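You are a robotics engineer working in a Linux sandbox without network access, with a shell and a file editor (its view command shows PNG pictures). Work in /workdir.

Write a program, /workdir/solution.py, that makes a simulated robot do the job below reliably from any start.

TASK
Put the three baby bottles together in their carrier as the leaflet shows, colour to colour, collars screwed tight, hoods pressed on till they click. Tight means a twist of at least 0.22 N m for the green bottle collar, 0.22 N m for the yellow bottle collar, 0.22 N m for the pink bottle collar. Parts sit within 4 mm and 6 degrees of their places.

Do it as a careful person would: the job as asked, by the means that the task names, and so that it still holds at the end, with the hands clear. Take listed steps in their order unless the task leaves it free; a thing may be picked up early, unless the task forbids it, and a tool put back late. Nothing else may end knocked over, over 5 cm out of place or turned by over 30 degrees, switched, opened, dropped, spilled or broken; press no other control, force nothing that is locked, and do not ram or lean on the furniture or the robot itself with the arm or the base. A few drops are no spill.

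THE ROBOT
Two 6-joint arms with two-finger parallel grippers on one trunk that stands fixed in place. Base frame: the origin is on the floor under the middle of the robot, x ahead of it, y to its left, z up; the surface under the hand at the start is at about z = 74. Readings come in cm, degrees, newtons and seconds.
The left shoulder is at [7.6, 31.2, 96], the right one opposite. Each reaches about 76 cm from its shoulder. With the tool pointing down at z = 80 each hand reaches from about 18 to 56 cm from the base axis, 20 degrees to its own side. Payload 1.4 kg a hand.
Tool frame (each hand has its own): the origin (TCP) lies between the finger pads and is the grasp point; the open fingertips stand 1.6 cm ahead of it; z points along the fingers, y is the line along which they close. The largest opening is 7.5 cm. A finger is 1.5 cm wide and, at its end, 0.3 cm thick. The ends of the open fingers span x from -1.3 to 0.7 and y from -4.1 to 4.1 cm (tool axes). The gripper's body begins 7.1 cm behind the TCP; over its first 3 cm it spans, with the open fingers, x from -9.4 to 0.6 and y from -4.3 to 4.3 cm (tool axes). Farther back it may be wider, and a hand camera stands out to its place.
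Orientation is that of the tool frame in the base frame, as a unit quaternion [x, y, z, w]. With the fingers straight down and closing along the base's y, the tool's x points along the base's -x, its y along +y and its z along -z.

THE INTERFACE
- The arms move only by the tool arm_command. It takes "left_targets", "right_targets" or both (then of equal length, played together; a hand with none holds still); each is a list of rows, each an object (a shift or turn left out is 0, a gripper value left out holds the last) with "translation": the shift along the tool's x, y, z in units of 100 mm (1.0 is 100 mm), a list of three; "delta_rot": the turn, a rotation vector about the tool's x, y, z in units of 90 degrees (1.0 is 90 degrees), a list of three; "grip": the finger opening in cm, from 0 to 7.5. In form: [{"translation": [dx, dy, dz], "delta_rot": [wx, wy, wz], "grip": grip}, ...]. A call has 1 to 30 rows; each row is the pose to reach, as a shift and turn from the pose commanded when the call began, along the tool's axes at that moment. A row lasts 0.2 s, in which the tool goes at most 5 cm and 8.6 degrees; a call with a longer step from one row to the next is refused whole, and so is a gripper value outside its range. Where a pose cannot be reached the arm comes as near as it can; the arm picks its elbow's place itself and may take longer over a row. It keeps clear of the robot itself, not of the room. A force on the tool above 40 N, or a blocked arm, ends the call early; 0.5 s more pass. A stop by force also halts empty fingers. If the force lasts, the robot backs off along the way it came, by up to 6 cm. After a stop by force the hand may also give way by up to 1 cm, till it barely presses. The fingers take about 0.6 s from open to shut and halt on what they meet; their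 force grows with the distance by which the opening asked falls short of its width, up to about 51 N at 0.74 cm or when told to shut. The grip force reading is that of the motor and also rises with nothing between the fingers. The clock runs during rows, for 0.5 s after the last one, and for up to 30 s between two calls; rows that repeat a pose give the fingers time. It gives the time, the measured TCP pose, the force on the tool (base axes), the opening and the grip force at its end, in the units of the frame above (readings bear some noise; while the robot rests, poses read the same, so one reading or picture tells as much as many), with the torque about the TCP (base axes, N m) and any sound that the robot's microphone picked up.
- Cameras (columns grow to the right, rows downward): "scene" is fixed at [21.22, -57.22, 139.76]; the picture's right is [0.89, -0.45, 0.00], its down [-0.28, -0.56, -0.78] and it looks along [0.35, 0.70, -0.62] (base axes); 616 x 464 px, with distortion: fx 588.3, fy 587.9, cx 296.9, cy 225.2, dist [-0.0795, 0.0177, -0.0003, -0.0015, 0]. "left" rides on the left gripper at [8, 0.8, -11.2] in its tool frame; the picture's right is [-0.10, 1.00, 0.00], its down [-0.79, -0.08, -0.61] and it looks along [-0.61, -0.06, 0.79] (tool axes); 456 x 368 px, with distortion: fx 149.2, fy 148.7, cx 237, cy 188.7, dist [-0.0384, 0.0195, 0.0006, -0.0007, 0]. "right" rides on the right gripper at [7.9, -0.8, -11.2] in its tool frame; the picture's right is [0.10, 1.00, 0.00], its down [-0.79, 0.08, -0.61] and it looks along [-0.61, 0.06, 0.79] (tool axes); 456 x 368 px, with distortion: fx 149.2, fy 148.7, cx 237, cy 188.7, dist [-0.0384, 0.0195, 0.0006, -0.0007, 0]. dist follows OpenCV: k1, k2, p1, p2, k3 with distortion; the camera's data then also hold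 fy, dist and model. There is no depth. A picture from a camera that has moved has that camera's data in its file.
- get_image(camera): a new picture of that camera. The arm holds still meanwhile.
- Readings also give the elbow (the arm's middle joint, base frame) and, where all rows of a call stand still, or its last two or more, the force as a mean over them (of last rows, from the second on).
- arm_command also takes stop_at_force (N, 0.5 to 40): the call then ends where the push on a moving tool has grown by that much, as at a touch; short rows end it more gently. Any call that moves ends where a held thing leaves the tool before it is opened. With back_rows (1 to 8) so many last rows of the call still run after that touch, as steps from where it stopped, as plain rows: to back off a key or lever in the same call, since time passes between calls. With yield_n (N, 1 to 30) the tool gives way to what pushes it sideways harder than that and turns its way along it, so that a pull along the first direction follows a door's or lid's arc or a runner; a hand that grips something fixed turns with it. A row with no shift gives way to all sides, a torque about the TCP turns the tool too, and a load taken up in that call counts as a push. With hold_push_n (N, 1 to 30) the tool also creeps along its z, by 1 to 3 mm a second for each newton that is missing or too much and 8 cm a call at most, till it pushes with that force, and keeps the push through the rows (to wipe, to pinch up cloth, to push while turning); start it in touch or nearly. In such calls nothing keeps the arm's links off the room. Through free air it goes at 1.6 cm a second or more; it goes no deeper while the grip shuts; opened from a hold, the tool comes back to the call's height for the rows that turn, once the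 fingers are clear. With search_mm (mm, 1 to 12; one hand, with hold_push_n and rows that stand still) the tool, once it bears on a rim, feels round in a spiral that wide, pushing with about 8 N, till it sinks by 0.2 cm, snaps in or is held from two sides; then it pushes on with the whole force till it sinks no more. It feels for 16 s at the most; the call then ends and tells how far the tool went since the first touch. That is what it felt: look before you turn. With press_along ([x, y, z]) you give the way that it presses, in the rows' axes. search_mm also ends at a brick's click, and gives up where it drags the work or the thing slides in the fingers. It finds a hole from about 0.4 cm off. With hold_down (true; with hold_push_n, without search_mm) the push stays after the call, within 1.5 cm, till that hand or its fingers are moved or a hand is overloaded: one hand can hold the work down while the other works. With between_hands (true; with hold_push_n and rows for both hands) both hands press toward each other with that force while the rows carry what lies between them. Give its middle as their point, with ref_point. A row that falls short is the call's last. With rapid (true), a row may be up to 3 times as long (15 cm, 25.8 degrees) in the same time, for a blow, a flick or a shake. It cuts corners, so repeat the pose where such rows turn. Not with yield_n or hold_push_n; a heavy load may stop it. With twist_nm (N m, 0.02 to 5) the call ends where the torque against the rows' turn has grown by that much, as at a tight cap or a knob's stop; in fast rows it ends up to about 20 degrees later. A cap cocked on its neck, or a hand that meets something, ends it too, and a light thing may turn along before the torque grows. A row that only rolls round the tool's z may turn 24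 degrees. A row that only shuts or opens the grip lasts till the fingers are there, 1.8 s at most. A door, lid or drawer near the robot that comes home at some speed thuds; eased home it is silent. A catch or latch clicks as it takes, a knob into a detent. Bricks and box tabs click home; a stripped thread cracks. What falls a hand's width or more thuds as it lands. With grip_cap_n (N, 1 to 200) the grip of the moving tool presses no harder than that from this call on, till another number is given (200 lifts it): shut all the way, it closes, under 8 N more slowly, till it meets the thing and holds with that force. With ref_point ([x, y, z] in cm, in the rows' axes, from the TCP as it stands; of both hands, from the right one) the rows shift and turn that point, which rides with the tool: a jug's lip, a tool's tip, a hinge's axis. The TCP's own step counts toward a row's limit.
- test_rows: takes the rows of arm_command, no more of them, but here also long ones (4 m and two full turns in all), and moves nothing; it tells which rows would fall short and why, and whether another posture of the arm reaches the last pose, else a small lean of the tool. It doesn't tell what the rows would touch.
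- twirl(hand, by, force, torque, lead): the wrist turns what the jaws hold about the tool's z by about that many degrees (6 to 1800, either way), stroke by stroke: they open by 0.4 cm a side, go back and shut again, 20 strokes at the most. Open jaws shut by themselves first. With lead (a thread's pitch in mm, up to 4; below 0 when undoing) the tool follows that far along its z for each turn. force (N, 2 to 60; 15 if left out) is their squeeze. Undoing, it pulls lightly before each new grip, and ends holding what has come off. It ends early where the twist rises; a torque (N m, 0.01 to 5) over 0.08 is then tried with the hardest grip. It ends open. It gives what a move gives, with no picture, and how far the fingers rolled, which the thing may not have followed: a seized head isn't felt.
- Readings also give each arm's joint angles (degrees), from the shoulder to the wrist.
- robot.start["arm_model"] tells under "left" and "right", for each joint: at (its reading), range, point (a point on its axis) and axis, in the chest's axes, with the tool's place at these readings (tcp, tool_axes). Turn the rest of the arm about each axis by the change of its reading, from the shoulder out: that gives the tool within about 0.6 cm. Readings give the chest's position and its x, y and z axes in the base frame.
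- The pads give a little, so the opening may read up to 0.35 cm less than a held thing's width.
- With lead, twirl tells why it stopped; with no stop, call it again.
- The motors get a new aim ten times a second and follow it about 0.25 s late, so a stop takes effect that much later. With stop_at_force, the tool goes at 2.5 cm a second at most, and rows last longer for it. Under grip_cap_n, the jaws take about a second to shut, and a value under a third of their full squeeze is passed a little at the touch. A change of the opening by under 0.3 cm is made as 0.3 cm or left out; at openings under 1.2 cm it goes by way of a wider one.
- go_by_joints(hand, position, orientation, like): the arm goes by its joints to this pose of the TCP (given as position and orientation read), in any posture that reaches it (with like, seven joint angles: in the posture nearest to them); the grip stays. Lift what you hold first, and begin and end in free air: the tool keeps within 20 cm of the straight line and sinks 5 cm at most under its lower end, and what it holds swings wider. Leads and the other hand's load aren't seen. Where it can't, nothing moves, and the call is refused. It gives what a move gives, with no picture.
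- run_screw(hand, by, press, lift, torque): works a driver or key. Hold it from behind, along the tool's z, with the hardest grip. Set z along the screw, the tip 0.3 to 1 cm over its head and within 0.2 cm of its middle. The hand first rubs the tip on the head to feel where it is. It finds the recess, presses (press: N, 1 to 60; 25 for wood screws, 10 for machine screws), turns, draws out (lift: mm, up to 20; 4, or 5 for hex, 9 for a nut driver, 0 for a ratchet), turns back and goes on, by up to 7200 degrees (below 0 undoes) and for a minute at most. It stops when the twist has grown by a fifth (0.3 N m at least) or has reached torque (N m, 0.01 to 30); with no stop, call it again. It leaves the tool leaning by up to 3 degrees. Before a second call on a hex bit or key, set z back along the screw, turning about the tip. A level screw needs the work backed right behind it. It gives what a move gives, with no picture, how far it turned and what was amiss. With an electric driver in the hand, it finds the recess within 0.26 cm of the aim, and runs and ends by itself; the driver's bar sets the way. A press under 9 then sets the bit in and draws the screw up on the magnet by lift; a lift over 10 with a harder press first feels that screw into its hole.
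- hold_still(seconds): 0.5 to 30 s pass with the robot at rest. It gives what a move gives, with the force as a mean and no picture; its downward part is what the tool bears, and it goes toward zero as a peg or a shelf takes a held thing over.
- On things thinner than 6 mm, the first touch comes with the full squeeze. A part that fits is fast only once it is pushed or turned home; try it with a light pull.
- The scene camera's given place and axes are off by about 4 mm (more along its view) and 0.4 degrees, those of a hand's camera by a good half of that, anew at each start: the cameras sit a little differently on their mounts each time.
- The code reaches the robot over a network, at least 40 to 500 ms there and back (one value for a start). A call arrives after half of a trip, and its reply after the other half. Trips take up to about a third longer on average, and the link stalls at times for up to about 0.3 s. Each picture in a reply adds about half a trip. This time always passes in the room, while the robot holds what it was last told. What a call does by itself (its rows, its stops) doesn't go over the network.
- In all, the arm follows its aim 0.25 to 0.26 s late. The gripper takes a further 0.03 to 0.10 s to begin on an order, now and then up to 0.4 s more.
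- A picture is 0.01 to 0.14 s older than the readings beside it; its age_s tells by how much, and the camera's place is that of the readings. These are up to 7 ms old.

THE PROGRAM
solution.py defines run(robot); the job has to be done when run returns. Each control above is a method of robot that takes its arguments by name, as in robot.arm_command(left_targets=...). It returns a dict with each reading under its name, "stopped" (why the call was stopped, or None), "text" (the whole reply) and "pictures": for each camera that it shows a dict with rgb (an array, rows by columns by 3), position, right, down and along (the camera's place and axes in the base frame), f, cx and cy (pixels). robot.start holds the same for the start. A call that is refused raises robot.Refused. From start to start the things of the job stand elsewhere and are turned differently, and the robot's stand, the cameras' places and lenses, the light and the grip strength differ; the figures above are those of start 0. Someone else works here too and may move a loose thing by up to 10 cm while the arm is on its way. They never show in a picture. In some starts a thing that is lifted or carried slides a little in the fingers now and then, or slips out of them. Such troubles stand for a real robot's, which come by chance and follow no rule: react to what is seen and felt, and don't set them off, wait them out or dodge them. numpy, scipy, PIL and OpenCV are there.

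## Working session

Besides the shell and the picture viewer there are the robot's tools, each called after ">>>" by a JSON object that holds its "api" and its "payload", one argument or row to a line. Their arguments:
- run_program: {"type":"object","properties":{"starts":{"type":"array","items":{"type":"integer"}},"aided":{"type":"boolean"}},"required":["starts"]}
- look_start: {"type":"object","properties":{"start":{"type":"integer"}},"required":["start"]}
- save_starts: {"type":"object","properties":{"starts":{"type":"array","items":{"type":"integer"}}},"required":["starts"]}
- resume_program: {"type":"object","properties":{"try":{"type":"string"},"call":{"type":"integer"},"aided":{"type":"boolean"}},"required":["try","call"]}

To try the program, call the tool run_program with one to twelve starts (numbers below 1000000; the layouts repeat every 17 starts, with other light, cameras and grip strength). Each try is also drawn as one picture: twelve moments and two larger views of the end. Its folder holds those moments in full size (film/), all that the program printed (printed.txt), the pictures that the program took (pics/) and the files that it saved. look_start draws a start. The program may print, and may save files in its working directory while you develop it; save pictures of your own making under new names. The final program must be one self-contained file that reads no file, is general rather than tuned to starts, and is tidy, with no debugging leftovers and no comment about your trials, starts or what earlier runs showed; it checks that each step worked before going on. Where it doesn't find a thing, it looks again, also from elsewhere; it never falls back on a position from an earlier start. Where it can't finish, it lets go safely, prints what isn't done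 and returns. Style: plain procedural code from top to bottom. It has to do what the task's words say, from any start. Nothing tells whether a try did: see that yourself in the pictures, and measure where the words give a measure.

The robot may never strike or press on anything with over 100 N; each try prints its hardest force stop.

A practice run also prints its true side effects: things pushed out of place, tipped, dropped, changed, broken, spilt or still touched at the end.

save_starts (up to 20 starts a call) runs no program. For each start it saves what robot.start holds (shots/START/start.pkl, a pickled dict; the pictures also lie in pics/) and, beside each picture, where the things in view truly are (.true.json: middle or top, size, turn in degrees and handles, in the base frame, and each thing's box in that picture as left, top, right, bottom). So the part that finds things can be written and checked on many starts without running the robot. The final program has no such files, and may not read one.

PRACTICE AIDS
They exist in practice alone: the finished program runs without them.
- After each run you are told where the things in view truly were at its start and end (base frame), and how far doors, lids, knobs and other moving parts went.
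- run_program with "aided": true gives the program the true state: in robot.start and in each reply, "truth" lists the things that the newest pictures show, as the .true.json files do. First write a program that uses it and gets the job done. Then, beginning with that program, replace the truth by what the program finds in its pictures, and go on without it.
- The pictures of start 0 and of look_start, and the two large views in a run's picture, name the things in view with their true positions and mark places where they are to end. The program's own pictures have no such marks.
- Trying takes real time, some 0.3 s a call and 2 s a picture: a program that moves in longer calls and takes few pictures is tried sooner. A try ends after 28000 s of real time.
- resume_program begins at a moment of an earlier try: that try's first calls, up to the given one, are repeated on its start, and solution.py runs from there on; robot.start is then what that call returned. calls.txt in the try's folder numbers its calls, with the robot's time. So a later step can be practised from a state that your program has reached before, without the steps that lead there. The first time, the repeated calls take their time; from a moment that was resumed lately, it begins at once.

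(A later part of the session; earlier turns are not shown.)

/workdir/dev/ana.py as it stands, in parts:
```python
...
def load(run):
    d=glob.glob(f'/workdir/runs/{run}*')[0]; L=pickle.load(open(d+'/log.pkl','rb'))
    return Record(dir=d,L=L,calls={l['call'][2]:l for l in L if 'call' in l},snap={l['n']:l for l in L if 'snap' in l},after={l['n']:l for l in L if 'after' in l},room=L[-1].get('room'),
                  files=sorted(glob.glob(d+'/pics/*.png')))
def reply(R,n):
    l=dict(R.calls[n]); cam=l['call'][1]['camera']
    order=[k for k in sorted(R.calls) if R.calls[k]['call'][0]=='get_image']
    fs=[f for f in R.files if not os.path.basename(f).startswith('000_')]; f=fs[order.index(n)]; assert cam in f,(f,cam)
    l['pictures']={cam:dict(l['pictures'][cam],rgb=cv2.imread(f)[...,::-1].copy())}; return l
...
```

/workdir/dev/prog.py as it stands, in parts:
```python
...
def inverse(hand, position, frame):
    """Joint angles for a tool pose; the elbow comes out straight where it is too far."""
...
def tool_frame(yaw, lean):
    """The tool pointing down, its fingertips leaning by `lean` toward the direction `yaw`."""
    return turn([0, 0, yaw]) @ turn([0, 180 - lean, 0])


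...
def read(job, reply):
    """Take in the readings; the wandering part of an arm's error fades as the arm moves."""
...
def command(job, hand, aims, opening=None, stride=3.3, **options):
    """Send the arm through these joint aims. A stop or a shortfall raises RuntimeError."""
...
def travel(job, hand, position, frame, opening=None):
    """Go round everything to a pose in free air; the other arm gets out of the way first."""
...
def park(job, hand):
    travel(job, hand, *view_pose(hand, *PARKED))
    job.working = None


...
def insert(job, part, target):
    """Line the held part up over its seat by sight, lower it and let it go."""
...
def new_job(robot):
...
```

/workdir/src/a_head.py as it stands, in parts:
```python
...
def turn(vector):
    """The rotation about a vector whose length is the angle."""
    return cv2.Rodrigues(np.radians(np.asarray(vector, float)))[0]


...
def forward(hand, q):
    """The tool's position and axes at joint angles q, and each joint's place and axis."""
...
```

```bash
cd /workdir; cat dev/rob.py dev/aid.py; cat solution.py; ls runs/031_start7 runs/030_start7; cat runs/030_start7/trace.txt | head -120
```

```text
import numpy as np, pickle, os
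from kin import *
np.set_printoptions(precision=2,suppress=True,linewidth=170)
class Rob:
    def __init__(s,robot):
        s.r=robot; s.last=robot.start; s.log=[robot.start]; s.cmd={h:s.pose(h) for h in SIDE}; s.n=0
    def pose(s,h,rep=None):
        rep=rep or s.last
        return np.array(rep[h+'_position'],float),Rot.from_quat(rep[h+'_orientation']).as_matrix()
    def call(s,name,**k):
        s.last=getattr(s.r,name)(**k); s.n+=1; s.last['call']=(name,k,s.n); s.last['cmd']=dict(s.cmd); s.log.append(s.last); return s.last
    def rows(s,h,poses,grip=None):
        p0,R0=s.cmd[h]; out=[]
        for p,R in poses:
            row={'translation':(R0.T@(p-p0)/10).tolist(),'delta_rot':(np.degrees(Rot.from_matrix(R0.T@R).as_rotvec())/90).tolist()}
            if grip is not None: row['grip']=grip
            out.append(row)
        return out
    def line(s,h,p,R,v=4.0,w=7.5):
        p0,R0=s.cmd[h]; rv=Rot.from_matrix(R@R0.T).as_rotvec()
        n=max(1,int(np.ceil(max(np.linalg.norm(p-p0)/v,np.degrees(np.linalg.norm(rv))/w))))
        return [(p0+(p-p0)*t,Rot.from_rotvec(rv*t).as_matrix()@R0) for t in np.arange(1,n+1)/n]
    def play(s,h,poses,grip=None,**k):
        for i in range(0,len(poses),30):
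            part=poses[i:i+30]; rows=s.rows(h,part,grip); s.cmd[h]=part[-1]
            rep=s.call('arm_command',**{h+'_targets':rows},**k)
            if rep['stopped']:
                print('STOPPED',rep['stopped']); s.cmd[h]=s.pose(h); break
        return rep
    def move(s,h,p,R=None,grip=None,v=4.0,w=7.5,**k):
        R=s.cmd[h][1] if R is None else R
        return s.play(h,s.line(h,np.array(p,float),R,v,w),grip,**k)
    def err(s,h,p=None,R=None):
        if p is None: p,R=s.cmd[h]
        pm,Rm=s.pose(h); return pm-p,np.degrees(Rot.from_matrix(Rm@R.T).as_rotvec())
    def show(s,h,tag=''):
        e,w=s.err(h); L=s.last
        print(s.n,tag,'t',L['time_s'],'pos',np.array(L[h+'_position']),'err',e,w,'F',np.array(L[h+'_wrist_force']),'T',np.array(L[h+'_torque']),'op',L[h+'_opening'],L[h+'_grip_force'],list(L['pictures']) or '',L['stopped'] or '')
    def save(s,name='log.pkl'):
        pickle.dump(s.log,open(name,'wb'))
    def pic(s,cam):
        keep=s.last; rep=s.call('get_image',camera=cam); rep['reading']={k:v for k,v in keep.items() if k not in('pictures','reading')}; s.last=keep; s.truth=rep.get('truth'); return rep['pictures'][cam]
    def jmove(s,h,p,R,grip=None,step=5.0,**k):
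        q0=ik(h,*s.cmd[h]); q1=ik(h,np.array(p,float),R)
        assert margin(q1)>-8,(p,q1)
        n=1
        while True:
            P=[fk(h,q0+(q1-q0)*i/n) for i in range(n+1)]
            if all(np.linalg.norm(a[0]-b[0])<4 and np.degrees(Rot.from_matrix(a[1].T@b[1]).magnitude())<8 for a,b in zip(P,P[1:])): break
            n+=1
        return s.play(h,P[1:],grip,**k)
from rob import *
from vis1 import *
UP=np.array([0,0,1.])
class Aid(Rob):
    def __init__(s,robot):
        super().__init__(robot); s.corr={h:(np.zeros(3),np.eye(3)) for h in SIDE}; s.truth=robot.start.get('truth'); s.held={h:None for h in SIDE}
    def true(s,h):
        p,R=s.pose(h); dp,dR=s.corr[h]; return p+dp,dR@R
    def look(s,h,quiet=False):
        pic=classify(s.pic(h)); p,R=s.pose(h); c0=cam_of(pic); pt,_=s.true(h); dp,dR=s.corr[h]
        objs=[o for o in truth_objs(s.truth) if not o.get('tilt') and (o['base'][2]<75.0 and (s.held[h] is None or np.linalg.norm((o['base']-pt)[:2])>1.5) or o['kind']=='ring')]
        cam,I=fit_cam(pic,objs,(pt+dR@(c0[0]-p),dR@c0[1]),(12,8,5,3,2,2))
        dR=cam[1]@c0[1].T; s.corr[h]=(cam[0]+dR@(p-c0[0])-p,dR); g=I['w']>.5
        if not quiet: print('  look',s.n,h,s.corr[h][0],np.degrees(Rot.from_matrix(dR).as_rotvec()),g.sum(),np.median(abs(I['e'][g])).round(2))
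        pic['cam']=cam; del pic['im'],pic['maps']
        return pic
    def toread(s,h,p,R):
        dp,dR=s.corr[h]; return np.array(p,float)-dp,dR.T@R
    def go(s,h,p,R,**k):
        return s.jmove(h,*s.toread(h,p,R),**k)
    def lin(s,h,p,R,**k):
        return s.move(h,*s.toread(h,p,R),**k)
    def servo(s,h,p,R,tol=.08,n=10,gain=.7,**k):
        pd,Rd=s.toread(h,p,R); hist=[]
        for i in range(n):
            e,w=s.err(h,pd,Rd); hist.append(round(float(np.linalg.norm(e)),2))
            if np.linalg.norm(e)<tol and np.linalg.norm(w)<1.2: break
            pc,Rc=s.cmd[h]
            s.move(h,pc-gain*e,Rot.from_rotvec(-gain*np.radians(w)*(np.linalg.norm(w)>.8)).as_matrix()@Rc,v=1.0,**k)
        print('  servo',hist,np.linalg.norm(w).round(1))
    def shift(s,h,d,v=.5,**k):
        return s.move(h,s.cmd[h][0]+np.array(d,float),v=v,**k)
    def grip(s,h,g,n=1,**k):
        return s.play(h,[s.cmd[h]]*n,grip=g,**k)
    def find(s,name,near=None):
        T=[t for t in s.truth if name in t['name']]
        return min(T,key=lambda t:np.linalg.norm(np.array(t['centre'][:2])-near[:2])) if near is not None else T[0]
    def tell(s,*names):
        for t in s.truth:
            if any(n in t['name'] for n in names): print('   T',t['name'],t['centre'],'yaw',t['yaw'],'tilt',t['tilt'],t['foot_top_z'],{k:v for k,v in t.items() if k not in('name','centre','yaw','tilt','foot_top_z','size','box')} or '')
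    def said(s):
        print('   >',[x for x in s.last['text'].split('\n') if not x.startswith(('time_s','left_','right_','chest','left j','right j'))])
def pick(r,h,xy,z,R,opening,force,hover=6):
    r.go(h,np.r_[xy,z+hover],R,grip=opening); r.look(h,1)
    r.lin(h,np.r_[xy,z+hover/2],R,v=1); r.look(h,1); r.servo(h,np.r_[xy,z+hover/2],R,.15)
    r.shift(h,[0,0,-hover/2]); r.look(h,1); r.servo(h,np.r_[xy,z],R,.1)
    r.grip(h,0,grip_cap_n=force); r.show(h,'grip'); r.held[h]=1
def side_view(r,h,c,yaw,lean=50,back=15):
    R=tool(yaw,lean); cam=np.array(c)-rz(yaw)@[back,0,0]
    p=cam-R@[8,0,-11.2]; r.jmove(h,p,R); r.pic(h)
def tellnear(r,xy,d=3):
    for t in r.truth:
        if np.linalg.norm(np.array(t['centre'][:2])-xy[:2])<d or 'carrier' in t['name']: print('   T',t['name'][:14],t['centre'],'yaw',t['yaw'],'tilt',t['tilt'],t['foot_top_z'],{k:v for k,v in t.items() if k not in('name','centre','yaw','tilt','foot_top_z','size','box')} or '')
def align(r,h,name,b,z,n=6,tol=.12):
    for i in range(n):
        r.pic(h); v=r.find(name,np.array(b)); e=np.r_[np.array(b[:2])-v['centre'][:2],z-v['foot_top_z'][0]]
        print('  align',e,v['tilt'])
        if np.abs(e[:2]).max()<tol and abs(e[2])<.25: break
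        r.shift(h,e*(.8 if np.linalg.norm(e)<1 else 1),v=1)
def resync(r,h): r.cmd[h]=r.pose(h)
import sys
sys.path.insert(0,'/workdir/dev')
from prog import *
import pickle
np.set_printoptions(precision=2,suppress=True,linewidth=220)
def run(robot):
    job=new_job(robot); h='left'; arm=job.arms[h]; D=[]
    park(job,'right')
    for p,yaw,lean in (([53,10,93],-20,20),([40,15,93],-20,10)):
        travel(job,h,np.array(p,float),tool_frame(yaw,lean))
        P,F=forward(h,arm.aim)[:2]; out=turn([0,0,yaw])
        for ax,steps in ((0,[.1]*8+[-.1]*14+[.3]*4+[-.3]*3),(2,[-.15]*8+[.15]*8),(1,[.1]*6+[-.1]*8)):
            for i,s in enumerate(steps):
                P=P+out[:,ax]*s; command(job,h,[inverse(h,P,F)])
                D.append((ax,s,arm.aim.copy(),arm.q.copy(),arm.force,job.reply['time_s'],0))
                if i%4==3:
                    r=robot.hold_still(seconds=1.5); read(job,r); D.append((ax,0,arm.aim.copy(),arm.q.copy(),arm.force,r['time_s'],1))
    pickle.dump(D,open('steps.pkl','wb'))
runs/030_start7:
calls.txt
film
film.png
log.pkl
pics
printed.txt
solution.py
trace.txt

runs/031_start7:
calls.txt
film
film.png
pics
printed.txt
solution.py
steps.pkl
3   look scene 
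5   look left 
7   look left 
9   look left 
11   look left 
14   look right 
16   look right 
18   look right 
20   look right 
20 SURVEY [('rg', 0.6), ('ry', 0.42), ('rp', 0.75), ('bg', 0.55), ('by', 0.8), ('bp', 0.69), ('vb', 0.68), ('vb', 0.68), ('vb', 0.71), ('tw', 0.69), ('tw', 0.73), ('tw', 0.78), ('cg', 0.71), ('cy', 0.71), ('cp', 0.69), ('hg', 0.65), ('hy', 0.77), ('hp', 0.8)]
20 FIT yellow bottle -> yellow t 28.7 cpu 10
20  plan left lean -20 yaw 30 way [0. 0. 1.] cost 0.0 at [47.32 53.7  73.99] spot None
23   look left bottle 1.0/0.84 tilt 0.0/0 e[ 0.8   0.35 -0.01]
28   look left bottle 1.0/0.90 tilt 0.0/0 e[ 0.79  0.32 -0.01]
33   look left bottle* 1.0/0.93 tilt 0.9/1 e[0.76 0.29 0.04]
33  picked 3.61
33  insert
36   look left bottle* 1.0/0.79 tilt 0.5/1 e[0.72 0.12 0.3 ] | ring 0.6/0.92 tilt 0.1/0 e[ 0.9  -0.09  0.04] | REL [-0.18  0.21  0.26] | off [-0.03  0.22  6.96]
39   look scene bottle* 0.5/0.58 tilt 0.7/2 e[ 0.82 -0.01  0.57] | ring 0.3/0.77 tilt 0.1/0 e[ 0.9  -0.08  0.04] | REL [-0.08  0.07  0.53] | off [-0.24  0.2   6.33]
43   lower left -0.37 F [-10.4   3.9  -1.9]
44   look left bottle* 1.0/0.81 tilt 0.2/0 e[0.68 0.04 0.29] | ring 0.6/0.75 tilt 0.1/0 e[ 0.87 -0.06  0.04] | REL [-0.2   0.1   0.25] | off [ 0.31 -0.08  3.45]
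53   look left bottle* 1.0/0.71 tilt 0.6/1 e[0.69 0.05 0.34] | ring 0.5/0.67 tilt 0.1/0 e[ 0.86 -0.07  0.04] | REL [-0.17  0.11  0.31] | off [-0.12  0.04  3.51]
62   look left bottle* 1.0/0.87 tilt 0.9/1 e[0.68 0.07 0.24] | ring 0.6/0.92 tilt 0.1/0 e[ 0.85 -0.06  0.04] | REL [-0.17  0.13  0.2 ] | off [0.52 0.02 4.1 ]
71   look left bottle* 1.0/0.83 tilt 0.3/0 e[0.71 0.   0.21] | ring 0.6/0.82 tilt 0.1/0 e[ 0.85 -0.06  0.04] | REL [-0.14  0.06  0.18] | off [0.19 0.07 3.78]
77   lower left 2.8 F [-0.5  1.   8.6]
78 TROUBLE the yellow bottle caught on the way in
78 FIT yellow bottle -> yellow t 98.3 cpu 13
78  insert
80   look left bottle* 1.0/0.92 tilt 0.3/0 e[ 0.9  -0.03  0.02] | ring 0.6/1.00 tilt 0.1/0 e[ 0.84 -0.05  0.04] | REL [ 0.06  0.02 -0.02] | off [0.07 0.05 6.28]
81   look scene bottle* 0.5/0.75 tilt 0.5/0 e[ 0.84 -0.01  0.13] | ring 0.3/0.79 tilt 0.1/0 e[ 0.84 -0.05  0.04] | REL [0.   0.04 0.09] | off [-0.03  0.08  6.29]
85   lower left -0.17 F [-9.   4.8 -2.5]
86   look left bottle* 1.0/0.83 tilt 1.3/1 e[0.62 0.1  0.13] | ring 0.6/0.84 tilt 0.1/0 e[ 0.83 -0.04  0.04] | REL [-0.21  0.14  0.1 ] | off [ 0.5  -0.32  3.8 ]
91   look left bottle* 1.0/0.80 tilt 0.3/0 e[0.73 0.07 0.22] | ring 0.6/0.80 tilt 0.1/0 e[ 0.83 -0.05  0.04] | REL [-0.1   0.12  0.18] | off [-0.02 -0.06  3.68]
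103   lower left 0.32 F [ 4.  -1.9  8.3]
108   look left bottle 1.0/0.55 tilt 2.2/0 e[0.6  0.   0.58] | ring 0.2/0.64 tilt 0.1/0 e[ 0.95 -0.1   0.03] | REL [-0.36  0.11  0.55] | off [-0.2  -0.04  0.55]
108 TROUBLE the yellow bottle does not sit right
108 FIT yellow bottle -> yellow t 126.8 cpu 14
108  plan left lean -20 yaw 345 way [0. 0. 1.] cost 0.1 at [53.76  9.86 75.29] spot None
110   look left bottle 1.0/0.56 tilt 2.4/0 e[0.54 0.03 0.71]
115   look left bottle 1.0/0.54 tilt 2.6/0 e[0.57 0.02 0.64]
121   look left bottle* 1.0/0.88 tilt 1.4/2 e[0.7  0.05 0.34]
121  picked 3.46
121  insert
123   look left bottle* 1.0/0.87 tilt 0.5/1 e[0.56 0.04 0.42] | ring 0.6/0.90 tilt 0.1/0 e[ 0.84 -0.02  0.03] | REL [-0.28  0.06  0.39] | off [ 0.06 -0.19  6.79]
128   look scene bottle* 0.5/0.80 tilt 0.3/1 e[0.61 0.11 0.34] | ring 0.4/0.74 tilt 0.1/0 e[ 0.84 -0.02  0.03] | REL [-0.22  0.13  0.31] | off [ 0.1  -0.05  6.41]
131   lower left -0.12 F [ 0.3 -1.   0.3]
132   look left bottle* 1.0/0.57 tilt 1.0/0 e[0.43 0.27 0.46] | ring 0.6/0.85 tilt 0.1/0 e[ 0.83 -0.01  0.03] | REL [-0.4   0.28  0.44] | off [ 0.1  -0.05  3.84]
143   lower left 0.45 F [-9.2  2.7  7.9]
148   look left bottle 1.0/0.53 tilt 2.9/0 e[0.56 0.12 0.75] | ring 0.2/0.68 tilt 0.1/0 e[ 0.88 -0.1   0.02] | REL [-0.32  0.22  0.73] | off [-0.19  0.05  0.74]
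148 TROUBLE the yellow bottle does not sit right
148 FIT yellow bottle -> yellow t 166.9 cpu 17
148  plan left lean -20 yaw 345 way [0. 0. 1.] cost 0.1 at [53.79  9.85 75.46] spot None
150   look left bottle 1.0/0.54 tilt 3.3/0 e[0.51 0.14 0.88]
155   look left bottle 1.0/0.59 tilt 3.4/0 e[0.54 0.13 0.8 ]
164   look left bottle* 1.0/0.87 tilt 0.8/0 e[0.58 0.12 0.46]
164  picked 3.46
164  insert
166   look left bottle* 1.0/0.88 tilt 0.3/0 e[0.61 0.07 0.34] | ring 0.6/0.84 tilt 0.2/0 e[ 0.86 -0.07  0.02] | REL [-0.25  0.14  0.32] | off [0.16 0.02 6.62]
167   look scene bottle* 0.5/0.81 tilt 0.2/1 e[ 0.74 -0.01  0.27] | ring 0.3/0.72 tilt 0.1/0 e[ 0.86 -0.06  0.02] | REL [-0.11  0.05  0.25] | off [0.18 0.04 6.55]
170   lower left 0.02 F [ 9.4 -3.9  0. ]
171   look left bottle* 1.0/0.85 tilt 1.7/1 e[0.42 0.21 0.53] | ring 0.6/0.92 tilt 0.2/0 e[ 0.85 -0.06  0.02] | REL [-0.44  0.27  0.51] | off [ 0.23 -0.09  4.12]
180   look left bottle* 1.0/0.80 tilt 0.4/1 e[0.54 0.13 0.43] | ring 0.5/0.70 tilt 0.2/0 e[ 0.85 -0.05  0.02] | REL [-0.31  0.19  0.41] | off [-0.05 -0.11  3.71]
184   lower left 3.05 F [ 3.5 -1.  10.6]
185 TROUBLE the yellow bottle caught on the way in
185 FIT yellow bottle -> yellow t 204.6 cpu 19
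185  insert
187   look left bottle* 1.0/0.87 tilt 3.5/4 e[0.81 0.1  0.11] | ring 0.5/0.92 tilt 0.2/0 e[ 0.84 -0.04  0.02] | REL [-0.03  0.14  0.09] | off [-0.95  0.36  6.  ]
190   look scene bottle* 0.4/0.97 tilt 0.5/1 e[0.73 0.1  0.14] | ring 0.4/0.63 tilt 0.2/0 e[ 0.84 -0.06  0.02] | REL [-0.11  0.16  0.12] | off [ 0.34 -0.16  6.42]
194   lower left -0.04 F [-0.5  0.5  1.5]
195   look left bottle* 1.0/0.83 tilt 0.6/0 e[0.71 0.11 0.19] | ring 0.6/0.75 tilt 0.2/0 e[ 0.84 -0.04  0.02] | REL [-0.14  0.16  0.17] | off [-0.08 -0.07  3.87]
206   lower left 0.19 F [ 3.  -1.   6.9]
211   look left bottle 1.0/0.58 tilt 2.6/0 e[0.69 0.09 0.49] | ring 0.2/0.62 tilt 0.2/0 e[ 0.9  -0.13  0.02] | REL [-0.22  0.22  0.47] | off [-0.03  0.04  0.47]
211 TROUBLE the yellow bottle does not sit right
211 FIT yellow bottle -> yellow t 227.4 cpu 20
211  plan left lean -20 yaw 345 way [0. 0. 1.] cost 0.1 at [53.97  9.81 75.19] spot None
213   look left bottle 1.0/0.53 tilt 2.7/0 e[0.61 0.11 0.64]
219   look left bottle 1.0/0.65 tilt 2.8/0 e[0.63 0.09 0.6 ]
224   look left bottle* 1.0/0.87 tilt 1.1/1 e[0.62 0.09 0.37]
224  picked 3.5
224  insert
226   look left bottle* 1.0/0.88 tilt 0.1/1 e[ 0.62 -0.    0.36] | ring 0.6/0.82 tilt 0.2/0 e[ 0.9  -0.1   0.01] | REL [-0.28  0.1   0.35] | off [0.12 0.01 6.75]
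227   look scene bottle* 0.5/0.83 tilt 0.4/1 e[0.7  0.02 0.34] | ring 0.3/0.73 tilt 0.2/0 e[ 0.89 -0.09  0.01] | REL [-0.19  0.11  0.33] | off [0.08 0.03 6.73]
230   lower left -0.1 F [ 1.   0.4 -0.7]
231   look left bottle* 1.0/0.82 tilt 1.5/1 e[0.48 0.12 0.54] | ring 0.6/0.76 tilt 0.2/0 e[ 0.89 -0.08  0.01] | REL [-0.4   0.2   0.53] | off [ 0.23 -0.17  3.93]
240   look left bottle* 1.0/0.85 tilt 0.1/1 e[0.6  0.16 0.45] | ring 0.6/0.78 tilt 0.2/0 e[ 0.88 -0.07  0.01] | REL [-0.28  0.23  0.43] | off [ 0.01 -0.08  3.83]
244   lower left 2.79 F [ 1.9 -1.3  8.6]
245 TROUBLE the yellow bottle caught on the way in
245 END cpu 23
```

```bash
cd /workdir; cat > dev/s1.py <<'E'
import sys; sys.path.insert(0,'/workdir/dev')
from ana import *
D=pickle.load(open('runs/031_start7/steps.pkl','rb'))
for k,(ax,s,aim,q,F,t,hold) in enumerate(D):
    pa,Fa=forward('left',aim)[:2]; p,Fq=forward('left',q)[:2]; out=turn([0,0,-20])
    if k==0 or k==len(D)//2: p0=p.copy(); pa0=pa.copy(); print()
    w=Rotation.from_matrix(Fq@Fa.T).as_rotvec(degrees=True)
    print(k,'H' if hold else ' ',ax,'%5.2f'%s,'aim',(pa-pa0)@out,'pos',(p-p0)@out,'rot',w@out,'lead',aim-q,'F',F@out)
E
python dev/s1.py | head -75
```

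```text
0   0  0.10 aim [0. 0. 0.] pos [0. 0. 0.] rot [-0.5   0.44  0.31] lead [-0.06 -0.18 -0.06 -0.18  0.36 -0.53] F [-4.59  0.03 -1.6 ]
1   0  0.10 aim [0.1 0.  0. ] pos [ 0.22 -0.06  0.25] rot [-0.51 -0.16  0.29] lead [-0.13  0.2  -0.28  0.26  0.33 -0.56] F [-10.48   0.44  -2.2 ]
2   0  0.10 aim [ 0.2 -0.   0. ] pos [ 0.34 -0.06  0.35] rot [-0.47 -0.38  0.29] lead [-0.14  0.47 -0.58  0.5   0.27 -0.57] F [-10.98   1.22  -3.7 ]
3   0  0.10 aim [ 0.3 -0.   0. ] pos [ 0.35 -0.06  0.35] rot [-0.47 -0.38  0.29] lead [-0.15  0.86 -1.29  0.83  0.26 -0.58] F [-10.99   1.53  -2.8 ]
4 H 0  0.00 aim [ 0.3 -0.   0. ] pos [ 0.35 -0.06  0.35] rot [-0.47 -0.38  0.29] lead [-0.15  0.86 -1.29  0.83  0.26 -0.58] F [-9.98  0.52 -1.3 ]
5   0  0.10 aim [ 0.4 -0.   0. ] pos [ 0.67 -0.05  0.39] rot [-0.63 -0.77  0.24] lead [-0.08  0.66 -0.91  1.05  0.44 -0.51] F [-11.03   0.77  -3.  ]
6   0  0.10 aim [ 0.5 -0.   0. ] pos [ 0.73 -0.07  0.41] rot [-0.52 -0.75  0.26] lead [-0.13  0.79 -1.12  1.09  0.31 -0.54] F [-11.29   0.89  -2.8 ]
7   0  0.10 aim [ 0.6 -0.  -0. ] pos [ 0.78 -0.    0.35] rot [-0.43 -0.62  0.28] lead [-0.1   0.83 -1.31  1.11  0.24 -0.49] F [-12.16   0.36  -2.7 ]
8   0  0.10 aim [ 0.7 -0.   0. ] pos [ 0.94 -0.05  0.48] rot [-0.52 -0.75  0.26] lead [-0.12  0.68 -0.75  0.84  0.31 -0.52] F [-12.43   1.12  -2.3 ]
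9 H 0  0.00 aim [ 0.7 -0.   0. ] pos [ 0.91 -0.05  0.47] rot [-0.52 -0.75  0.26] lead [-0.12  0.84 -1.08  1.    0.31 -0.53] F [-11.13   1.06  -2.5 ]
10   0 -0.10 aim [ 0.6 -0.  -0. ] pos [ 0.89 -0.02  0.46] rot [-0.43 -0.62  0.28] lead [-0.1   0.18  0.14  0.3   0.23 -0.5 ] F [ 1.87 -0.17  1.6 ]
11   0 -0.10 aim [ 0.5 -0.   0. ] pos [0.52 0.05 0.02] rot [-0.37  0.35  0.34] lead [-0.05 -0.12 -0.14 -0.08  0.23 -0.49] F [ 9.62 -1.29  2.1 ]
12   0 -0.10 aim [ 0.4 -0.   0. ] pos [ 0.26  0.03 -0.09] rot [-0.41  0.68  0.21] lead [-0.06  0.03 -0.61 -0.08  0.33 -0.41] F [12.57 -0.32  1.5 ]
13   0 -0.10 aim [ 0.3 -0.   0. ] pos [ 0.04  0.05 -0.16] rot [-0.36  0.94  0.36] lead [-0.06  0.14 -0.94 -0.13  0.24 -0.54] F [12.53 -0.23  1.  ]
14 H 0  0.00 aim [ 0.3 -0.   0. ] pos [ 0.08  0.04 -0.14] rot [-0.43  0.79  0.21] lead [-0.04  0.22 -1.06  0.06  0.36 -0.4 ] F [ 9.88 -1.41  1.6 ]
15   0 -0.10 aim [ 0.2 -0.   0. ] pos [ 0.08  0.04 -0.14] rot [-0.43  0.79  0.21] lead [-0.04 -0.23 -0.24 -0.31  0.36 -0.39] F [10.11 -0.58  1.  ]
16   0 -0.10 aim [0.1 0.  0. ] pos [-0.05  0.04 -0.11] rot [-0.43  0.79  0.21] lead [-0.04 -0.14 -0.34 -0.3   0.36 -0.4 ] F [11.76 -1.04  1.6 ]
17   0 -0.10 aim [0. 0. 0.] pos [-0.16  0.05 -0.2 ] rot [-0.43  0.79  0.21] lead [-0.03 -0.04 -0.73 -0.01  0.36 -0.39] F [12.17 -0.68  1.5 ]
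18   0 -0.10 aim [-0.1  0.   0. ] pos [-0.18  0.04 -0.18] rot [-0.41  0.68  0.21] lead [-0.04 -0.2  -0.41 -0.06  0.33 -0.39] F [12.65 -1.14  1.8 ]
19 H 0  0.00 aim [-0.1  0.   0. ] pos [-0.18  0.05 -0.17] rot [-0.41  0.68  0.21] lead [-0.03 -0.19 -0.41 -0.07  0.33 -0.38] F [ 9.83 -1.    1.6 ]
20   0 -0.10 aim [-0.2 -0.   0. ] pos [-0.33  0.05 -0.11] rot [-0.43  0.79  0.21] lead [-0.02 -0.22 -0.19 -0.36  0.36 -0.38] F [10.3  -0.51  2.  ]
21   0 -0.10 aim [-0.3  0.   0. ] pos [-0.36  0.04 -0.14] rot [-0.43  0.79  0.21] lead [-0.03 -0.49  0.23 -0.51  0.36 -0.39] F [11.16 -0.83  2.4 ]
22   0 -0.10 aim [-0.4  0.   0. ] pos [-0.55  0.09 -0.15] rot [-0.45  0.92  0.23] lead [ 0.02 -0.31 -0.1  -0.49  0.4  -0.36] F [11.24 -1.34  2.8 ]
23   0 -0.10 aim [-0.5  0.   0. ] pos [-0.51  0.09 -0.14] rot [-0.43  0.81  0.23] lead [ 0.03 -0.68  0.56 -0.68  0.38 -0.35] F [10.99 -0.36  1.  ]
24 H 0  0.00 aim [-0.5  0.   0. ] pos [-0.52  0.09 -0.13] rot [-0.41  0.68  0.21] lead [ 0.01 -0.43  0.12 -0.36  0.35 -0.34] F [ 9.42 -1.04  1.1 ]
25   0 -0.10 aim [-0.6  0.   0. ] pos [-0.59  0.09 -0.13] rot [-0.43  0.79  0.21] lead [ 0.03 -0.74  0.68 -0.72  0.38 -0.33] F [11.6  -0.89  1.7 ]
26   0 -0.10 aim [-0.7  0.   0. ] pos [-0.72  0.   -0.18] rot [-0.41  0.8   0.1 ] lead [-0.08 -0.6   0.31 -0.5   0.36 -0.32] F [11.7  0.   2.6]
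27   0  0.30 aim [-0.4  0.   0. ] pos [-0.34  0.    0.24] rot [-0.38 -0.13  0.2 ] lead [-0.1   0.4  -0.66  0.4   0.24 -0.41] F [-10.11   1.75  -2.9 ]
28   0  0.30 aim [-0.1  0.   0. ] pos [0.14 0.03 0.38] rot [-0.5  -0.75  0.15] lead [-0.03  0.7  -0.99  1.06  0.37 -0.33] F [-11.41   0.95  -3.3 ]
29 H 0  0.00 aim [-0.1  0.   0. ] pos [0.11 0.03 0.37] rot [-0.41 -0.73  0.28] lead [-0.07  0.79 -1.18  1.13  0.22 -0.46] F [-11.09   0.65  -2.3 ]
30   0  0.30 aim [0.2 0.  0. ] pos [0.46 0.02 0.38] rot [-0.5  -0.75  0.15] lead [-0.04  0.64 -0.88  1.02  0.36 -0.34] F [-11.39   1.18  -3.5 ]
31   0  0.30 aim [0.5 0.  0. ] pos [0.73 0.01 0.38] rot [-0.5  -0.75  0.15] lead [-0.05  0.82 -1.22  1.18  0.36 -0.35] F [-11.29   0.89  -2.6 ]
32   0 -0.30 aim [0.2 0.  0. ] pos [0.36 0.03 0.03] rot [-0.42  0.09  0.19] lead [-0.05 -0.26  0.09  0.1   0.31 -0.37] F [ 8.18 -1.71  2.2 ]
33   0 -0.30 aim [-0.1  0.   0. ] pos [-0.22  0.03 -0.13] rot [-0.41  0.8   0.1 ] lead [-0.06 -0.24 -0.2  -0.34  0.37 -0.3 ] F [11.92 -0.88  2.1 ]
34 H 0  0.00 aim [-0.1  0.   0. ] pos [-0.2   0.02 -0.12] rot [-0.39  0.69  0.1 ] lead [-0.07 -0.14 -0.37 -0.16  0.34 -0.31] F [11.16 -0.83  1.8 ]
35   0 -0.30 aim [-0.4  0.   0. ] pos [-0.48  0.01 -0.12] rot [-0.3   0.82  0.12] lead [-0.12 -0.46  0.22 -0.56  0.24 -0.34] F [11.57 -0.79  1.6 ]
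36   2 -0.15 aim [-0.4   0.   -0.15] pos [-0.45  0.07 -0.18] rot [-0.31  0.81  0.23] lead [-0.04 -0.6   0.68 -0.88  0.25 -0.38] F [ 5.86 -0.31  0.1 ]
37   2 -0.15 aim [-0.4  0.  -0.3] pos [-0.43  0.05 -0.31] rot [-0.3   0.82  0.12] lead [-0.06 -0.68  0.87 -0.99  0.26 -0.28] F [10.06 -0.17  2.5 ]
38   2 -0.15 aim [-0.4   0.   -0.45] pos [-0.46  0.04 -0.55] rot [-0.3   0.82  0.12] lead [-0.07 -0.53  0.39 -0.67  0.26 -0.3 ] F [11.3  -0.36  1.4 ]
39   2 -0.15 aim [-0.4  0.  -0.6] pos [-0.43  0.01 -0.65] rot [-0.28  0.71  0.12] lead [-0.11 -0.51  0.44 -0.63  0.22 -0.33] F [ 8.87 -1.56  0.5 ]
40 H 2  0.00 aim [-0.4  0.  -0.6] pos [-0.41  0.02 -0.64] rot [-0.26  0.59  0.13] lead [-0.11 -0.4   0.26 -0.45  0.19 -0.32] F [ 9.78 -0.27  1.1 ]
41   2 -0.15 aim [-0.4   0.   -0.75] pos [-0.48  0.09 -0.89] rot [-0.31  0.81  0.23] lead [-0.01 -0.44  0.13 -0.5   0.26 -0.35] F [10.71 -0.78  1.6 ]
42   2 -0.15 aim [-0.4  0.  -0.9] pos [-0.4   0.08 -0.89] rot [-0.28  0.59  0.24] lead [-0.04 -0.45  0.45 -0.59  0.2  -0.37] F [ 9.14 -1.14  1.7 ]
43   2 -0.15 aim [-0.4   0.   -1.05] pos [-0.53  0.08 -1.23] rot [-0.34  0.94  0.25] lead [-0.02 -0.45  0.08 -0.56  0.28 -0.38] F [12.19  0.71  1.3 ]
44   2 -0.15 aim [-0.4  0.  -1.2] pos [-0.45  0.07 -1.24] rot [-0.28  0.59  0.24] lead [-0.05 -0.25 -0.01 -0.32  0.19 -0.38] F [10.    0.02  1.4 ]
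45 H 2  0.00 aim [-0.4  0.  -1.2] pos [-0.45  0.07 -1.23] rot [-0.28  0.59  0.24] lead [-0.05 -0.25  0.01 -0.35  0.19 -0.38] F [9.45 0.35 2.  ]
46   2  0.15 aim [-0.4   0.   -1.05] pos [-0.47  0.09 -1.23] rot [-0.28  0.59  0.24] lead [-0.04 -0.14 -0.52  0.08  0.2  -0.37] F [11.04 -1.09  1.  ]
47   2  0.15 aim [-0.4  0.  -0.9] pos [-0.29  0.04 -1.06] rot [-0.24  0.37  0.24] lead [-0.09 -0.45  0.03  0.05  0.13 -0.41] F [-3.55  0.41 -2.6 ]
48   2  0.15 aim [-0.4   0.   -0.75] pos [-0.12  0.01 -0.8 ] rot [-0.38 -0.13  0.2 ] lead [-0.08 -0.32 -0.03  0.5   0.25 -0.39] F [-2.77  0.59 -2.5 ]
49   2  0.15 aim [-0.4  0.  -0.6] pos [-0.09  0.03 -0.58] rot [-0.36 -0.25  0.2 ] lead [-0.06 -0.29  0.05  0.49  0.23 -0.36] F [-1.95  0.67 -2.2 ]
50 H 2  0.00 aim [-0.4  0.  -0.6] pos [-0.12  0.03 -0.55] rot [-0.38 -0.13  0.2 ] lead [-0.06 -0.36  0.27  0.24  0.26 -0.36] F [-2.03  0.32 -2.  ]
51   2  0.15 aim [-0.4   0.   -0.45] pos [-0.12  0.06 -0.46] rot [-0.38 -0.13  0.2 ] lead [-0.02 -0.32  0.06  0.4   0.27 -0.33] F [-2.61  0.75 -3.4 ]
52   2  0.15 aim [-0.4  0.  -0.3] pos [-0.2  -0.01 -0.43] rot [-0.38 -0.13  0.2 ] lead [-0.11  0.02 -0.82  0.95  0.24 -0.41] F [ 2.34  0.   -1.8 ]
53   2  0.15 aim [-0.4   0.   -0.15] pos [-0.12 -0.02 -0.11] rot [-0.45 -0.4   0.16] lead [-0.1   0.08 -0.59  0.92  0.31 -0.39] F [5.42 0.59 0.5 ]
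54   2  0.15 aim [-0.4  0.   0. ] pos [-0.12  0.01  0.03] rot [-0.45 -0.4   0.16] lead [-0.06  0.1  -0.65  0.96  0.32 -0.36] F [-3.75 -0.51 -2.2 ]
55 H 2  0.00 aim [-0.4  0.   0. ] pos [-0.15  0.01  0.05] rot [-0.36 -0.25  0.2 ] lead [-0.09 -0.04 -0.31  0.61  0.22 -0.39] F [-3.38 -0.06 -3.  ]
56   1  0.10 aim [-0.4  0.1  0. ] pos [-0.14  0.03  0.07] rot [-0.36 -0.25  0.2 ] lead [-0.18 -0.12 -0.13  0.51  0.19 -0.48] F [-5.39  0.49 -2.7 ]
57   1  0.10 aim [-0.4  0.2  0. ] pos [-0.13  0.2   0.11] rot [-0.36 -0.36  0.31] lead [-0.11  0.01 -0.29  0.65  0.17 -0.51] F [ 3.78 -0.43  0.5 ]
58   1  0.10 aim [-0.4  0.3  0. ] pos [-0.21  0.29  0.01] rot [-0.27 -0.23  0.33] lead [-0.16  0.16 -0.76  0.84  0.07 -0.55] F [ 9.03 -0.54  1.2 ]
59   1  0.10 aim [-0.4  0.4 -0. ] pos [-0.21  0.34  0.01] rot [-0.27 -0.23  0.33] lead [-0.21  0.14 -0.74  0.82  0.05 -0.6 ] F [ 6.42 -0.96  0.3 ]
60 H 1  0.00 aim [-0.4  0.4 -0. ] pos [-0.2   0.38  0.01] rot [-0.27 -0.23  0.33] lead [-0.16  0.13 -0.72  0.82  0.07 -0.55] F [ 4.96 -0.75  0.4 ]
61   1  0.10 aim [-0.4  0.5  0. ] pos [-0.21  0.48  0.01] rot [-0.16 -0.21  0.35] lead [-0.21  0.1  -0.66  0.76 -0.06 -0.57] F [ 6.49 -1.47  1.5 ]
62   1  0.10 aim [-0.4  0.6  0. ] pos [-0.22  0.59  0.03] rot [-0.16 -0.21  0.35] lead [-0.19  0.13 -0.67  0.74 -0.05 -0.56] F [ 7.77 -0.58  1.  ]
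63   1 -0.10 aim [-0.4  0.5  0. ] pos [-0.22  0.54  0.03] rot [-0.14 -0.21  0.24] lead [-0.14  0.14 -0.68  0.75 -0.01 -0.4 ] F [ 2.94 -1.06 -0.8 ]
64   1 -0.10 aim [-0.4  0.4 -0. ] pos [-0.23  0.48  0.02] rot [-0.14 -0.21  0.24] lead [-0.09  0.2  -0.8   0.81  0.   -0.36] F [ 1.45  0.1  -0.1 ]
65 H 1  0.00 aim [-0.4  0.4 -0. ] pos [-0.23  0.48  0.03] rot [-0.14 -0.21  0.24] lead [-0.09  0.19 -0.77  0.79  0.   -0.36] F [ 1.78 -0.2   0.1 ]
66   1 -0.10 aim [-0.4  0.3  0. ] pos [-0.21  0.43  0.02] rot [-0.23 -0.22  0.11] lead [ 0.01  0.18 -0.77  0.83  0.17 -0.17] F [-1.1  -0.19 -1.6 ]
67   1 -0.10 aim [-0.4  0.2  0. ] pos [-0.09  0.31  0.21] rot [-0.17 -0.46 -0.02] lead [-0.04  0.   -0.07  0.53  0.13 -0.07] F [-6.78  0.19 -2.2 ]
68   1 -0.10 aim [-0.4  0.1  0. ] pos [-0.02  0.25  0.37] rot [-0.26 -0.59 -0.03] lead [ 0.04 -0.14  0.54  0.21  0.24 -0.01] F [-6.58  1.12 -1.9 ]
69   1 -0.10 aim [-0.4  0.   0. ] pos [-0.07  0.13  0.31] rot [-0.24 -0.59 -0.14] lead [ 0.02  0.09 -0.03  0.53  0.25  0.08] F [1.62 0.8  2.9 ]
70 H 1  0.00 aim [-0.4  0.   0. ] pos [-0.11  0.1   0.27] rot [-0.26 -0.48 -0.15] lead [-0.01  0.08 -0.07  0.48  0.26  0.04] F [3.6  0.35 0.9 ]
71   1 -0.10 aim [-0.4 -0.1  0. ] pos [-0.12  0.04  0.28] rot [-0.24 -0.47 -0.26] lead [ 0.03  0.12 -0.12  0.49  0.3   0.2 ] F [-6.72  0.64 -0.5 ]
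72   1 -0.10 aim [-0.4 -0.2  0. ] pos [-0.12 -0.07  0.26] rot [-0.24 -0.36 -0.37] lead [ 0.03 -0.05  0.15  0.27  0.34  0.3 ] F [-5.36  1.56 -1.8 ]
```

```bash
cd /workdir; python - <<'E'
import sys; sys.path.insert(0,'/workdir/dev')
from ana import *
R=load('030')
print(R.calls[40]['text']); print(R.calls[44]['text'][:1500]); print(R.calls[44]['pictures'])
E
cat runs/030_start7/calls.txt | sed -n 30,80p
```

```text
time_s: 64.4
left_position: [52.69, 10.35, 90.79]
left_orientation: [0.149, 0.978, -0.019, 0.148]
left_wrist_force: [10.7, -5.0, -0.3]
left_torque: [0.1, 0.1, -0.01]
left_opening: 3.61
left_grip_force: 10.1
left_joint angles: [23.0, 51.7, 0.0, 45.9, 65.4, 92.1, 5.4]
left_elbow: [26.9, 21.09, 112.41]
right_position: [23.42, -43.74, 98.84]
right_orientation: [0.204, 0.979, -0.015, 0.028]
right_wrist_force: [1.0, -1.0, -0.2]
right_torque: [0.0, 0.04, -0.07]
right_opening: 7.49
right_grip_force: 0.1
right_joint angles: [-35.7, -4.9, 0.0, 106.9, 74.4, 90.2, -12.2]
right_elbow: [5.8, -29.8, 122.3]
left joints allow a turn about the tool's z of: [120.0, -110.0]
chest position: [-0.0, 0.01, 95.99]
chest axes: [[1.0, 0.0, 0.0], [0.0, 1.0, 0.0], [0.0, 0.0, 1.0]]
taken
{'left': {'position': array([42.9 , 14.08, 97.1 ]), 'right': array([0.38, 0.92, 0.04]), 'down': array([ 0.51, -0.24,  0.83]), 'along': array([ 0.77, -0.3 , -0.56]), 'f': 149.2, 'cx': 237.0, 'cy': 188.7, 'fy': 148.7, 'dist': array([-0.04,  0.02,  0.  , -0.  ,  0.  ]), 'model': 'radial', 'age_s': 0.018}}
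30 52.2 s arm_command
31 53.1 s arm_command
32 54.4 s arm_command
33 54.6 s get_image
34 56.8 s arm_command
35 60.5 s arm_command
36 60.7 s get_image
37 62.0 s arm_command
38 63.0 s arm_command
39 63.3 s get_image
40 64.4 s arm_command
41 65.6 s arm_command
42 66.5 s arm_command
43 67.4 s arm_command
44 67.6 s get_image
45 68.8 s arm_command
46 69.7 s arm_command
47 70.6 s arm_command
48 71.5 s arm_command
49 72.5 s arm_command
50 73.4 s arm_command
51 74.3 s arm_command
52 75.2 s arm_command
53 75.5 s get_image
54 76.8 s arm_command
55 77.8 s arm_command
56 78.7 s arm_command
57 79.6 s arm_command
58 80.5 s arm_command
59 81.5 s arm_command
60 82.4 s arm_command
61 83.3 s arm_command
62 83.5 s get_image
63 84.7 s arm_command
64 85.7 s arm_command
65 86.6 s arm_command
66 87.5 s arm_command
67 88.4 s arm_command
68 89.3 s arm_command
69 90.3 s arm_command
70 91.3 s arm_command
71 91.5 s get_image
72 92.6 s arm_command
73 93.6 s arm_command
74 94.5 s arm_command
75 95.5 s arm_command
76 96.4 s arm_command
77 97.4 s arm_command
78 98.3 s arm_command
79 99.3 s arm_command
80 99.6 s get_image
```

```bash
cd /workdir; python - <<'E'
import sys; sys.path.insert(0,'/workdir/dev')
from ana import *
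np.set_printoptions(precision=5,suppress=True)
R=load('030')
print(R.calls[44]['pictures']['left']); print(R.calls[43]['left_position'],R.calls[43]['left_orientation'])
S=pickle.load(open('shots/7/start.pkl','rb'))
print([k for k in S]); p=S['pictures']['left']; print({k:v for k,v in p.items() if k!='rgb'})
F=Rotation.from_quat(S['left_orientation']).as_matrix(); P=np.array(S['left_position'])
mp=F.T@(p['position']-P); mR=F.T@np.array([p['right'],p['down'],p['along']]).T; print(mp,mR)
np.set_printoptions(precision=2,suppress=True)
for n in sorted(R.calls):
    l=R.calls[n]
    if 'left' in l['pictures'] and 'left_position' in R.calls[n-1]:
        c=l['pictures']['left']; A=np.array([c['right'],c['down'],c['along']]).T; F1=A@mR.T; P1=c['position']-F1@mp
        r=R.calls[n-1]; F0=Rotation.from_quat(r['left_orientation']).as_matrix()
        print(n,r['ctx'][-1:],P1-r['left_position'],Rotation.from_matrix(F1@F0.T).as_rotvec(degrees=True),c['age_s'])
E
```

```text
{'position': array([42.9 , 14.08, 97.1 ]), 'right': array([0.3808, 0.924 , 0.0351]), 'down': array([ 0.5093, -0.2412,  0.8261]), 'along': array([ 0.7718, -0.2967, -0.5624]), 'f': 149.2, 'cx': 237.0, 'cy': 188.7, 'fy': 148.7, 'dist': array([-0.0384,  0.0195,  0.0006, -0.0007,  0.    ]), 'model': 'radial', 'age_s': 0.018}
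[53.33, 10.25, 88.88] [0.147, 0.977, -0.02, 0.156]
['stopped', 'text', 'time_s', 'left_position', 'left_orientation', 'left_wrist_force', 'left_torque', 'left_opening', 'left_grip_force', 'left_joint angles', 'left_elbow', 'right_position', 'right_orientation', 'right_wrist_force', 'right_torque', 'right_opening', 'right_grip_force', 'right_joint angles', 'right_elbow', 'chest position', 'chest axes', 'pictures', 'arm_model']
{'position': array([ 26.56,  19.85, 107.31]), 'right': array([ 0.1069,  0.9942, -0.0114]), 'down': array([ 0.7839, -0.0772,  0.616 ]), 'along': array([ 0.6116, -0.0748, -0.7877]), 'f': 149.2, 'cx': 237.0, 'cy': 188.7, 'fy': 148.7, 'dist': array([-0.0384,  0.0195,  0.0006, -0.0007,  0.    ]), 'model': 'radial', 'age_s': 0.029}
[  8.03886   0.68326 -11.24613] [[-0.0989  -0.7882  -0.60741]
 [ 0.99509 -0.07704 -0.06203]
 [ 0.00207 -0.61051  0.79204]]
5 ['travel'] [-0.06  0.1  -0.02] [-0.03  0.07  0.04] 0.019
7 ['travel'] [ 0.19 -0.02  0.06] [-0.04 -0.36  0.32] 0.038
9 ['travel'] [-0.03  0.03 -0.  ] [ 0.19 -0.01  0.36] 0.033
11 ['travel'] [-0.23  0.06  0.05] [ 0.1   0.54 -0.01] 0.023
23 ['travel'] [0.09 0.13 0.04] [ 0.23 -0.3   0.41] 0.027
28 ['pick'] [0.   0.09 0.02] [ 0.1  -0.18  0.12] 0.035
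33 ['pick'] [-0.23 -0.03  0.04] [-0.15  0.42  0.04] 0.038
36 ['travel'] [ 0.09 -0.13  0.05] [-0.09 -0.14  0.06] 0.039
44 ['lower'] [ 0.06 -0.03  0.05] [-0.08 -0.14  0.08] 0.018
53 ['settle'] [ 0.    0.04 -0.04] [-0.02  0.08  0.11] 0.035
62 ['settle'] [ 0.06 -0.02  0.04] [-0.05 -0.07 -0.  ] 0.045
71 ['settle'] [ 0.05 -0.02  0.04] [-0.07 -0.06  0.07] 0.019
80 ['travel'] [-0.11  0.05  0.01] [0.11 0.42 0.03] 0.04
86 ['lower'] [ 0.04 -0.05  0.05] [-0.04 -0.05  0.11] 0.015
91 ['settle'] [ 0.05 -0.01  0.03] [-0.01 -0.01  0.1 ] 0.038
108 ['let_go'] [ 0.09 -0.01  0.11] [-0.09 -0.13  0.14] 0.029
110 ['travel'] [ 0.17 -0.18  0.07] [-0.32 -0.45  0.02] 0.041
115 ['pick'] [ 0.12 -0.05  0.05] [-0.13 -0.28  0.13] 0.026
121 ['pick'] [-0.16  0.05  0.03] [0.16 0.47 0.14] 0.014
123 ['travel'] [-0.03  0.06  0.02] [0.21 0.12 0.21] 0.032
132 ['lower'] [ 0.13 -0.13  0.08] [-0.16 -0.24  0.07] 0.039
148 ['let_go'] [-0.13  0.08  0.04] [0.17 0.31 0.14] 0.038
150 ['travel'] [ 0.08 -0.01  0.02] [ 0.02 -0.07  0.12] 0.043
155 ['pick'] [ 0.06 -0.01  0.03] [-0.04 -0.1   0.07] 0.04
164 ['pick'] [-0.16  0.04  0.02] [0.14 0.47 0.05] 0.031
166 ['travel'] [-0.24  0.08 -0.01] [0.36 0.53 0.1 ] 0.029
171 ['lower'] [ 0.19 -0.09  0.11] [-0.18 -0.43  0.13] 0.039
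180 ['settle'] [0.09 0.   0.05] [-0.04 -0.15  0.05] 0.023
187 ['travel'] [-0.13  0.05  0.06] [0.19 0.42 0.08] 0.039
195 ['lower'] [ 0.05 -0.01  0.01] [-0.15 -0.07  0.02] 0.019
211 ['let_go'] [-0.16  0.03 -0.  ] [0.17 0.41 0.12] 0.018
213 ['travel'] [ 0.05 -0.02  0.05] [-0.12 -0.11  0.13] 0.026
219 ['pick'] [ 0.11 -0.05  0.05] [-0.05 -0.21  0.15] 0.019
224 ['pick'] [-0.15  0.06  0.02] [0.21 0.43 0.21] 0.025
226 ['travel'] [-0.19  0.12 -0.02] [0.34 0.6  0.24] 0.036
231 ['lower'] [ 0.16 -0.05  0.04] [-0.26 -0.17 -0.03] 0.047
240 ['settle'] [ 0.07 -0.02  0.05] [-0.03 -0.07  0.11] 0.027
```

```bash
cd /workdir; cat > solution.py <<'E'
import sys
sys.path.insert(0,'/workdir/dev')
from prog import *
import pickle
np.set_printoptions(precision=2,suppress=True,linewidth=220)
def run(robot):
    job=new_job(robot); h='left'; arm=job.arms[h]; D=[]
    park(job,'right')
    for p,yaw,lean in (([53,10,93],-20,20),([40,15,93],-20,10)):
        travel(job,h,np.array(p,float),tool_frame(yaw,lean))
        P,F=forward(h,arm.aim)[:2]; out=turn([0,0,yaw])
        for d in ([0,0,0],[0,0,-3],[0,0,-.8],[0,0,4],[0,2,0],[-2,0,0],[.5,0,0]):
            P=P+out@d; command(job,h,[inverse(h,P,F)],stride=1.5)
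            for i in range(5):
                D.append((d,i,arm.aim.copy(),arm.q.copy(),arm.force,job.reply['time_s']))
                job.reply=robot.hold_still(seconds=.5); read(job,job.reply)
    pickle.dump(D,open('steps.pkl','wb'))
E
```

```text
(no output)
```

>>> {"api": "run_program", "payload": {
  "starts": [7],
  "aided": true
}}

```text
start 7: the program ran to its end; ended at 108 s after 87 calls; force stops 0; side effects: none; picture: runs/032_start7/film.png
truly, at the start (base frame, cm): bottle carrier middle [53.0, 10.0, 75.9], turned -90.0 degrees; green sleeved bottle middle [38.1, 32.1, 79.6], turned -151.0 degrees; vent tube middle [49.5, 38.5, 79.3], turned -107.0 degrees; teat middle [34.8, 19.1, 76.1], turned -100.0 degrees; yellow sleeved bottle middle [46.5, 53.3, 79.6], turned 154.0 degrees; vent tube middle [55.7, 36.6, 79.3], turned -107.0 degrees; teat middle [67.4, -17.8, 76.1], turned -175.0 degrees; pink sleeved bottle middle [62.7, 23.7, 79.6], turned -89.0 degrees; vent tube middle [62.0, 34.7, 79.3], turned -107.0 degrees; teat middle [63.6, 10.5, 76.1], turned 88.0 degrees; green bottle collar middle [38.2, 5.0, 75.3], turned 7.0 degrees; green bottle hood middle [62.7, 3.1, 76.0], turned -113.0 degrees; yellow bottle collar middle [42.1, -11.0, 75.3], turned -4.0 degrees; yellow bottle hood middle [50.7, -19.9, 76.0], turned 115.0 degrees; pink bottle collar middle [57.1, -9.3, 75.3], turned 73.0 degrees; pink bottle hood middle [40.0, -3.6, 76.0], turned -45.0 degrees
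truly, at the end (base frame, cm): bottle carrier middle [53.0, 10.0, 75.9], turned -90.0 degrees; green sleeved bottle middle [38.1, 32.1, 79.6], turned -151.0 degrees; vent tube middle [49.5, 38.5, 79.3], turned -107.0 degrees; teat middle [34.8, 19.1, 76.1], turned -100.0 degrees; yellow sleeved bottle middle [46.5, 53.3, 79.6], turned 154.0 degrees; vent tube middle [55.7, 36.6, 79.3], turned -107.0 degrees; teat middle [67.4, -17.8, 76.1], turned -175.0 degrees; pink sleeved bottle middle [62.7, 23.7, 79.6], turned -89.0 degrees; vent tube middle [62.0, 34.7, 79.3], turned -107.0 degrees; teat middle [63.6, 10.5, 76.1], turned 88.0 degrees; green bottle collar middle [38.2, 5.0, 75.3], turned 7.0 degrees; green bottle hood middle [62.7, 3.1, 76.0], turned -113.0 degrees; yellow bottle collar middle [42.1, -11.0, 75.3], turned -4.0 degrees; yellow bottle hood middle [50.7, -19.9, 76.0], turned 115.0 degrees; pink bottle collar middle [57.1, -9.3, 75.3], turned 73.0 degrees; pink bottle hood middle [40.0, -3.6, 76.0], turned -45.0 degrees
```

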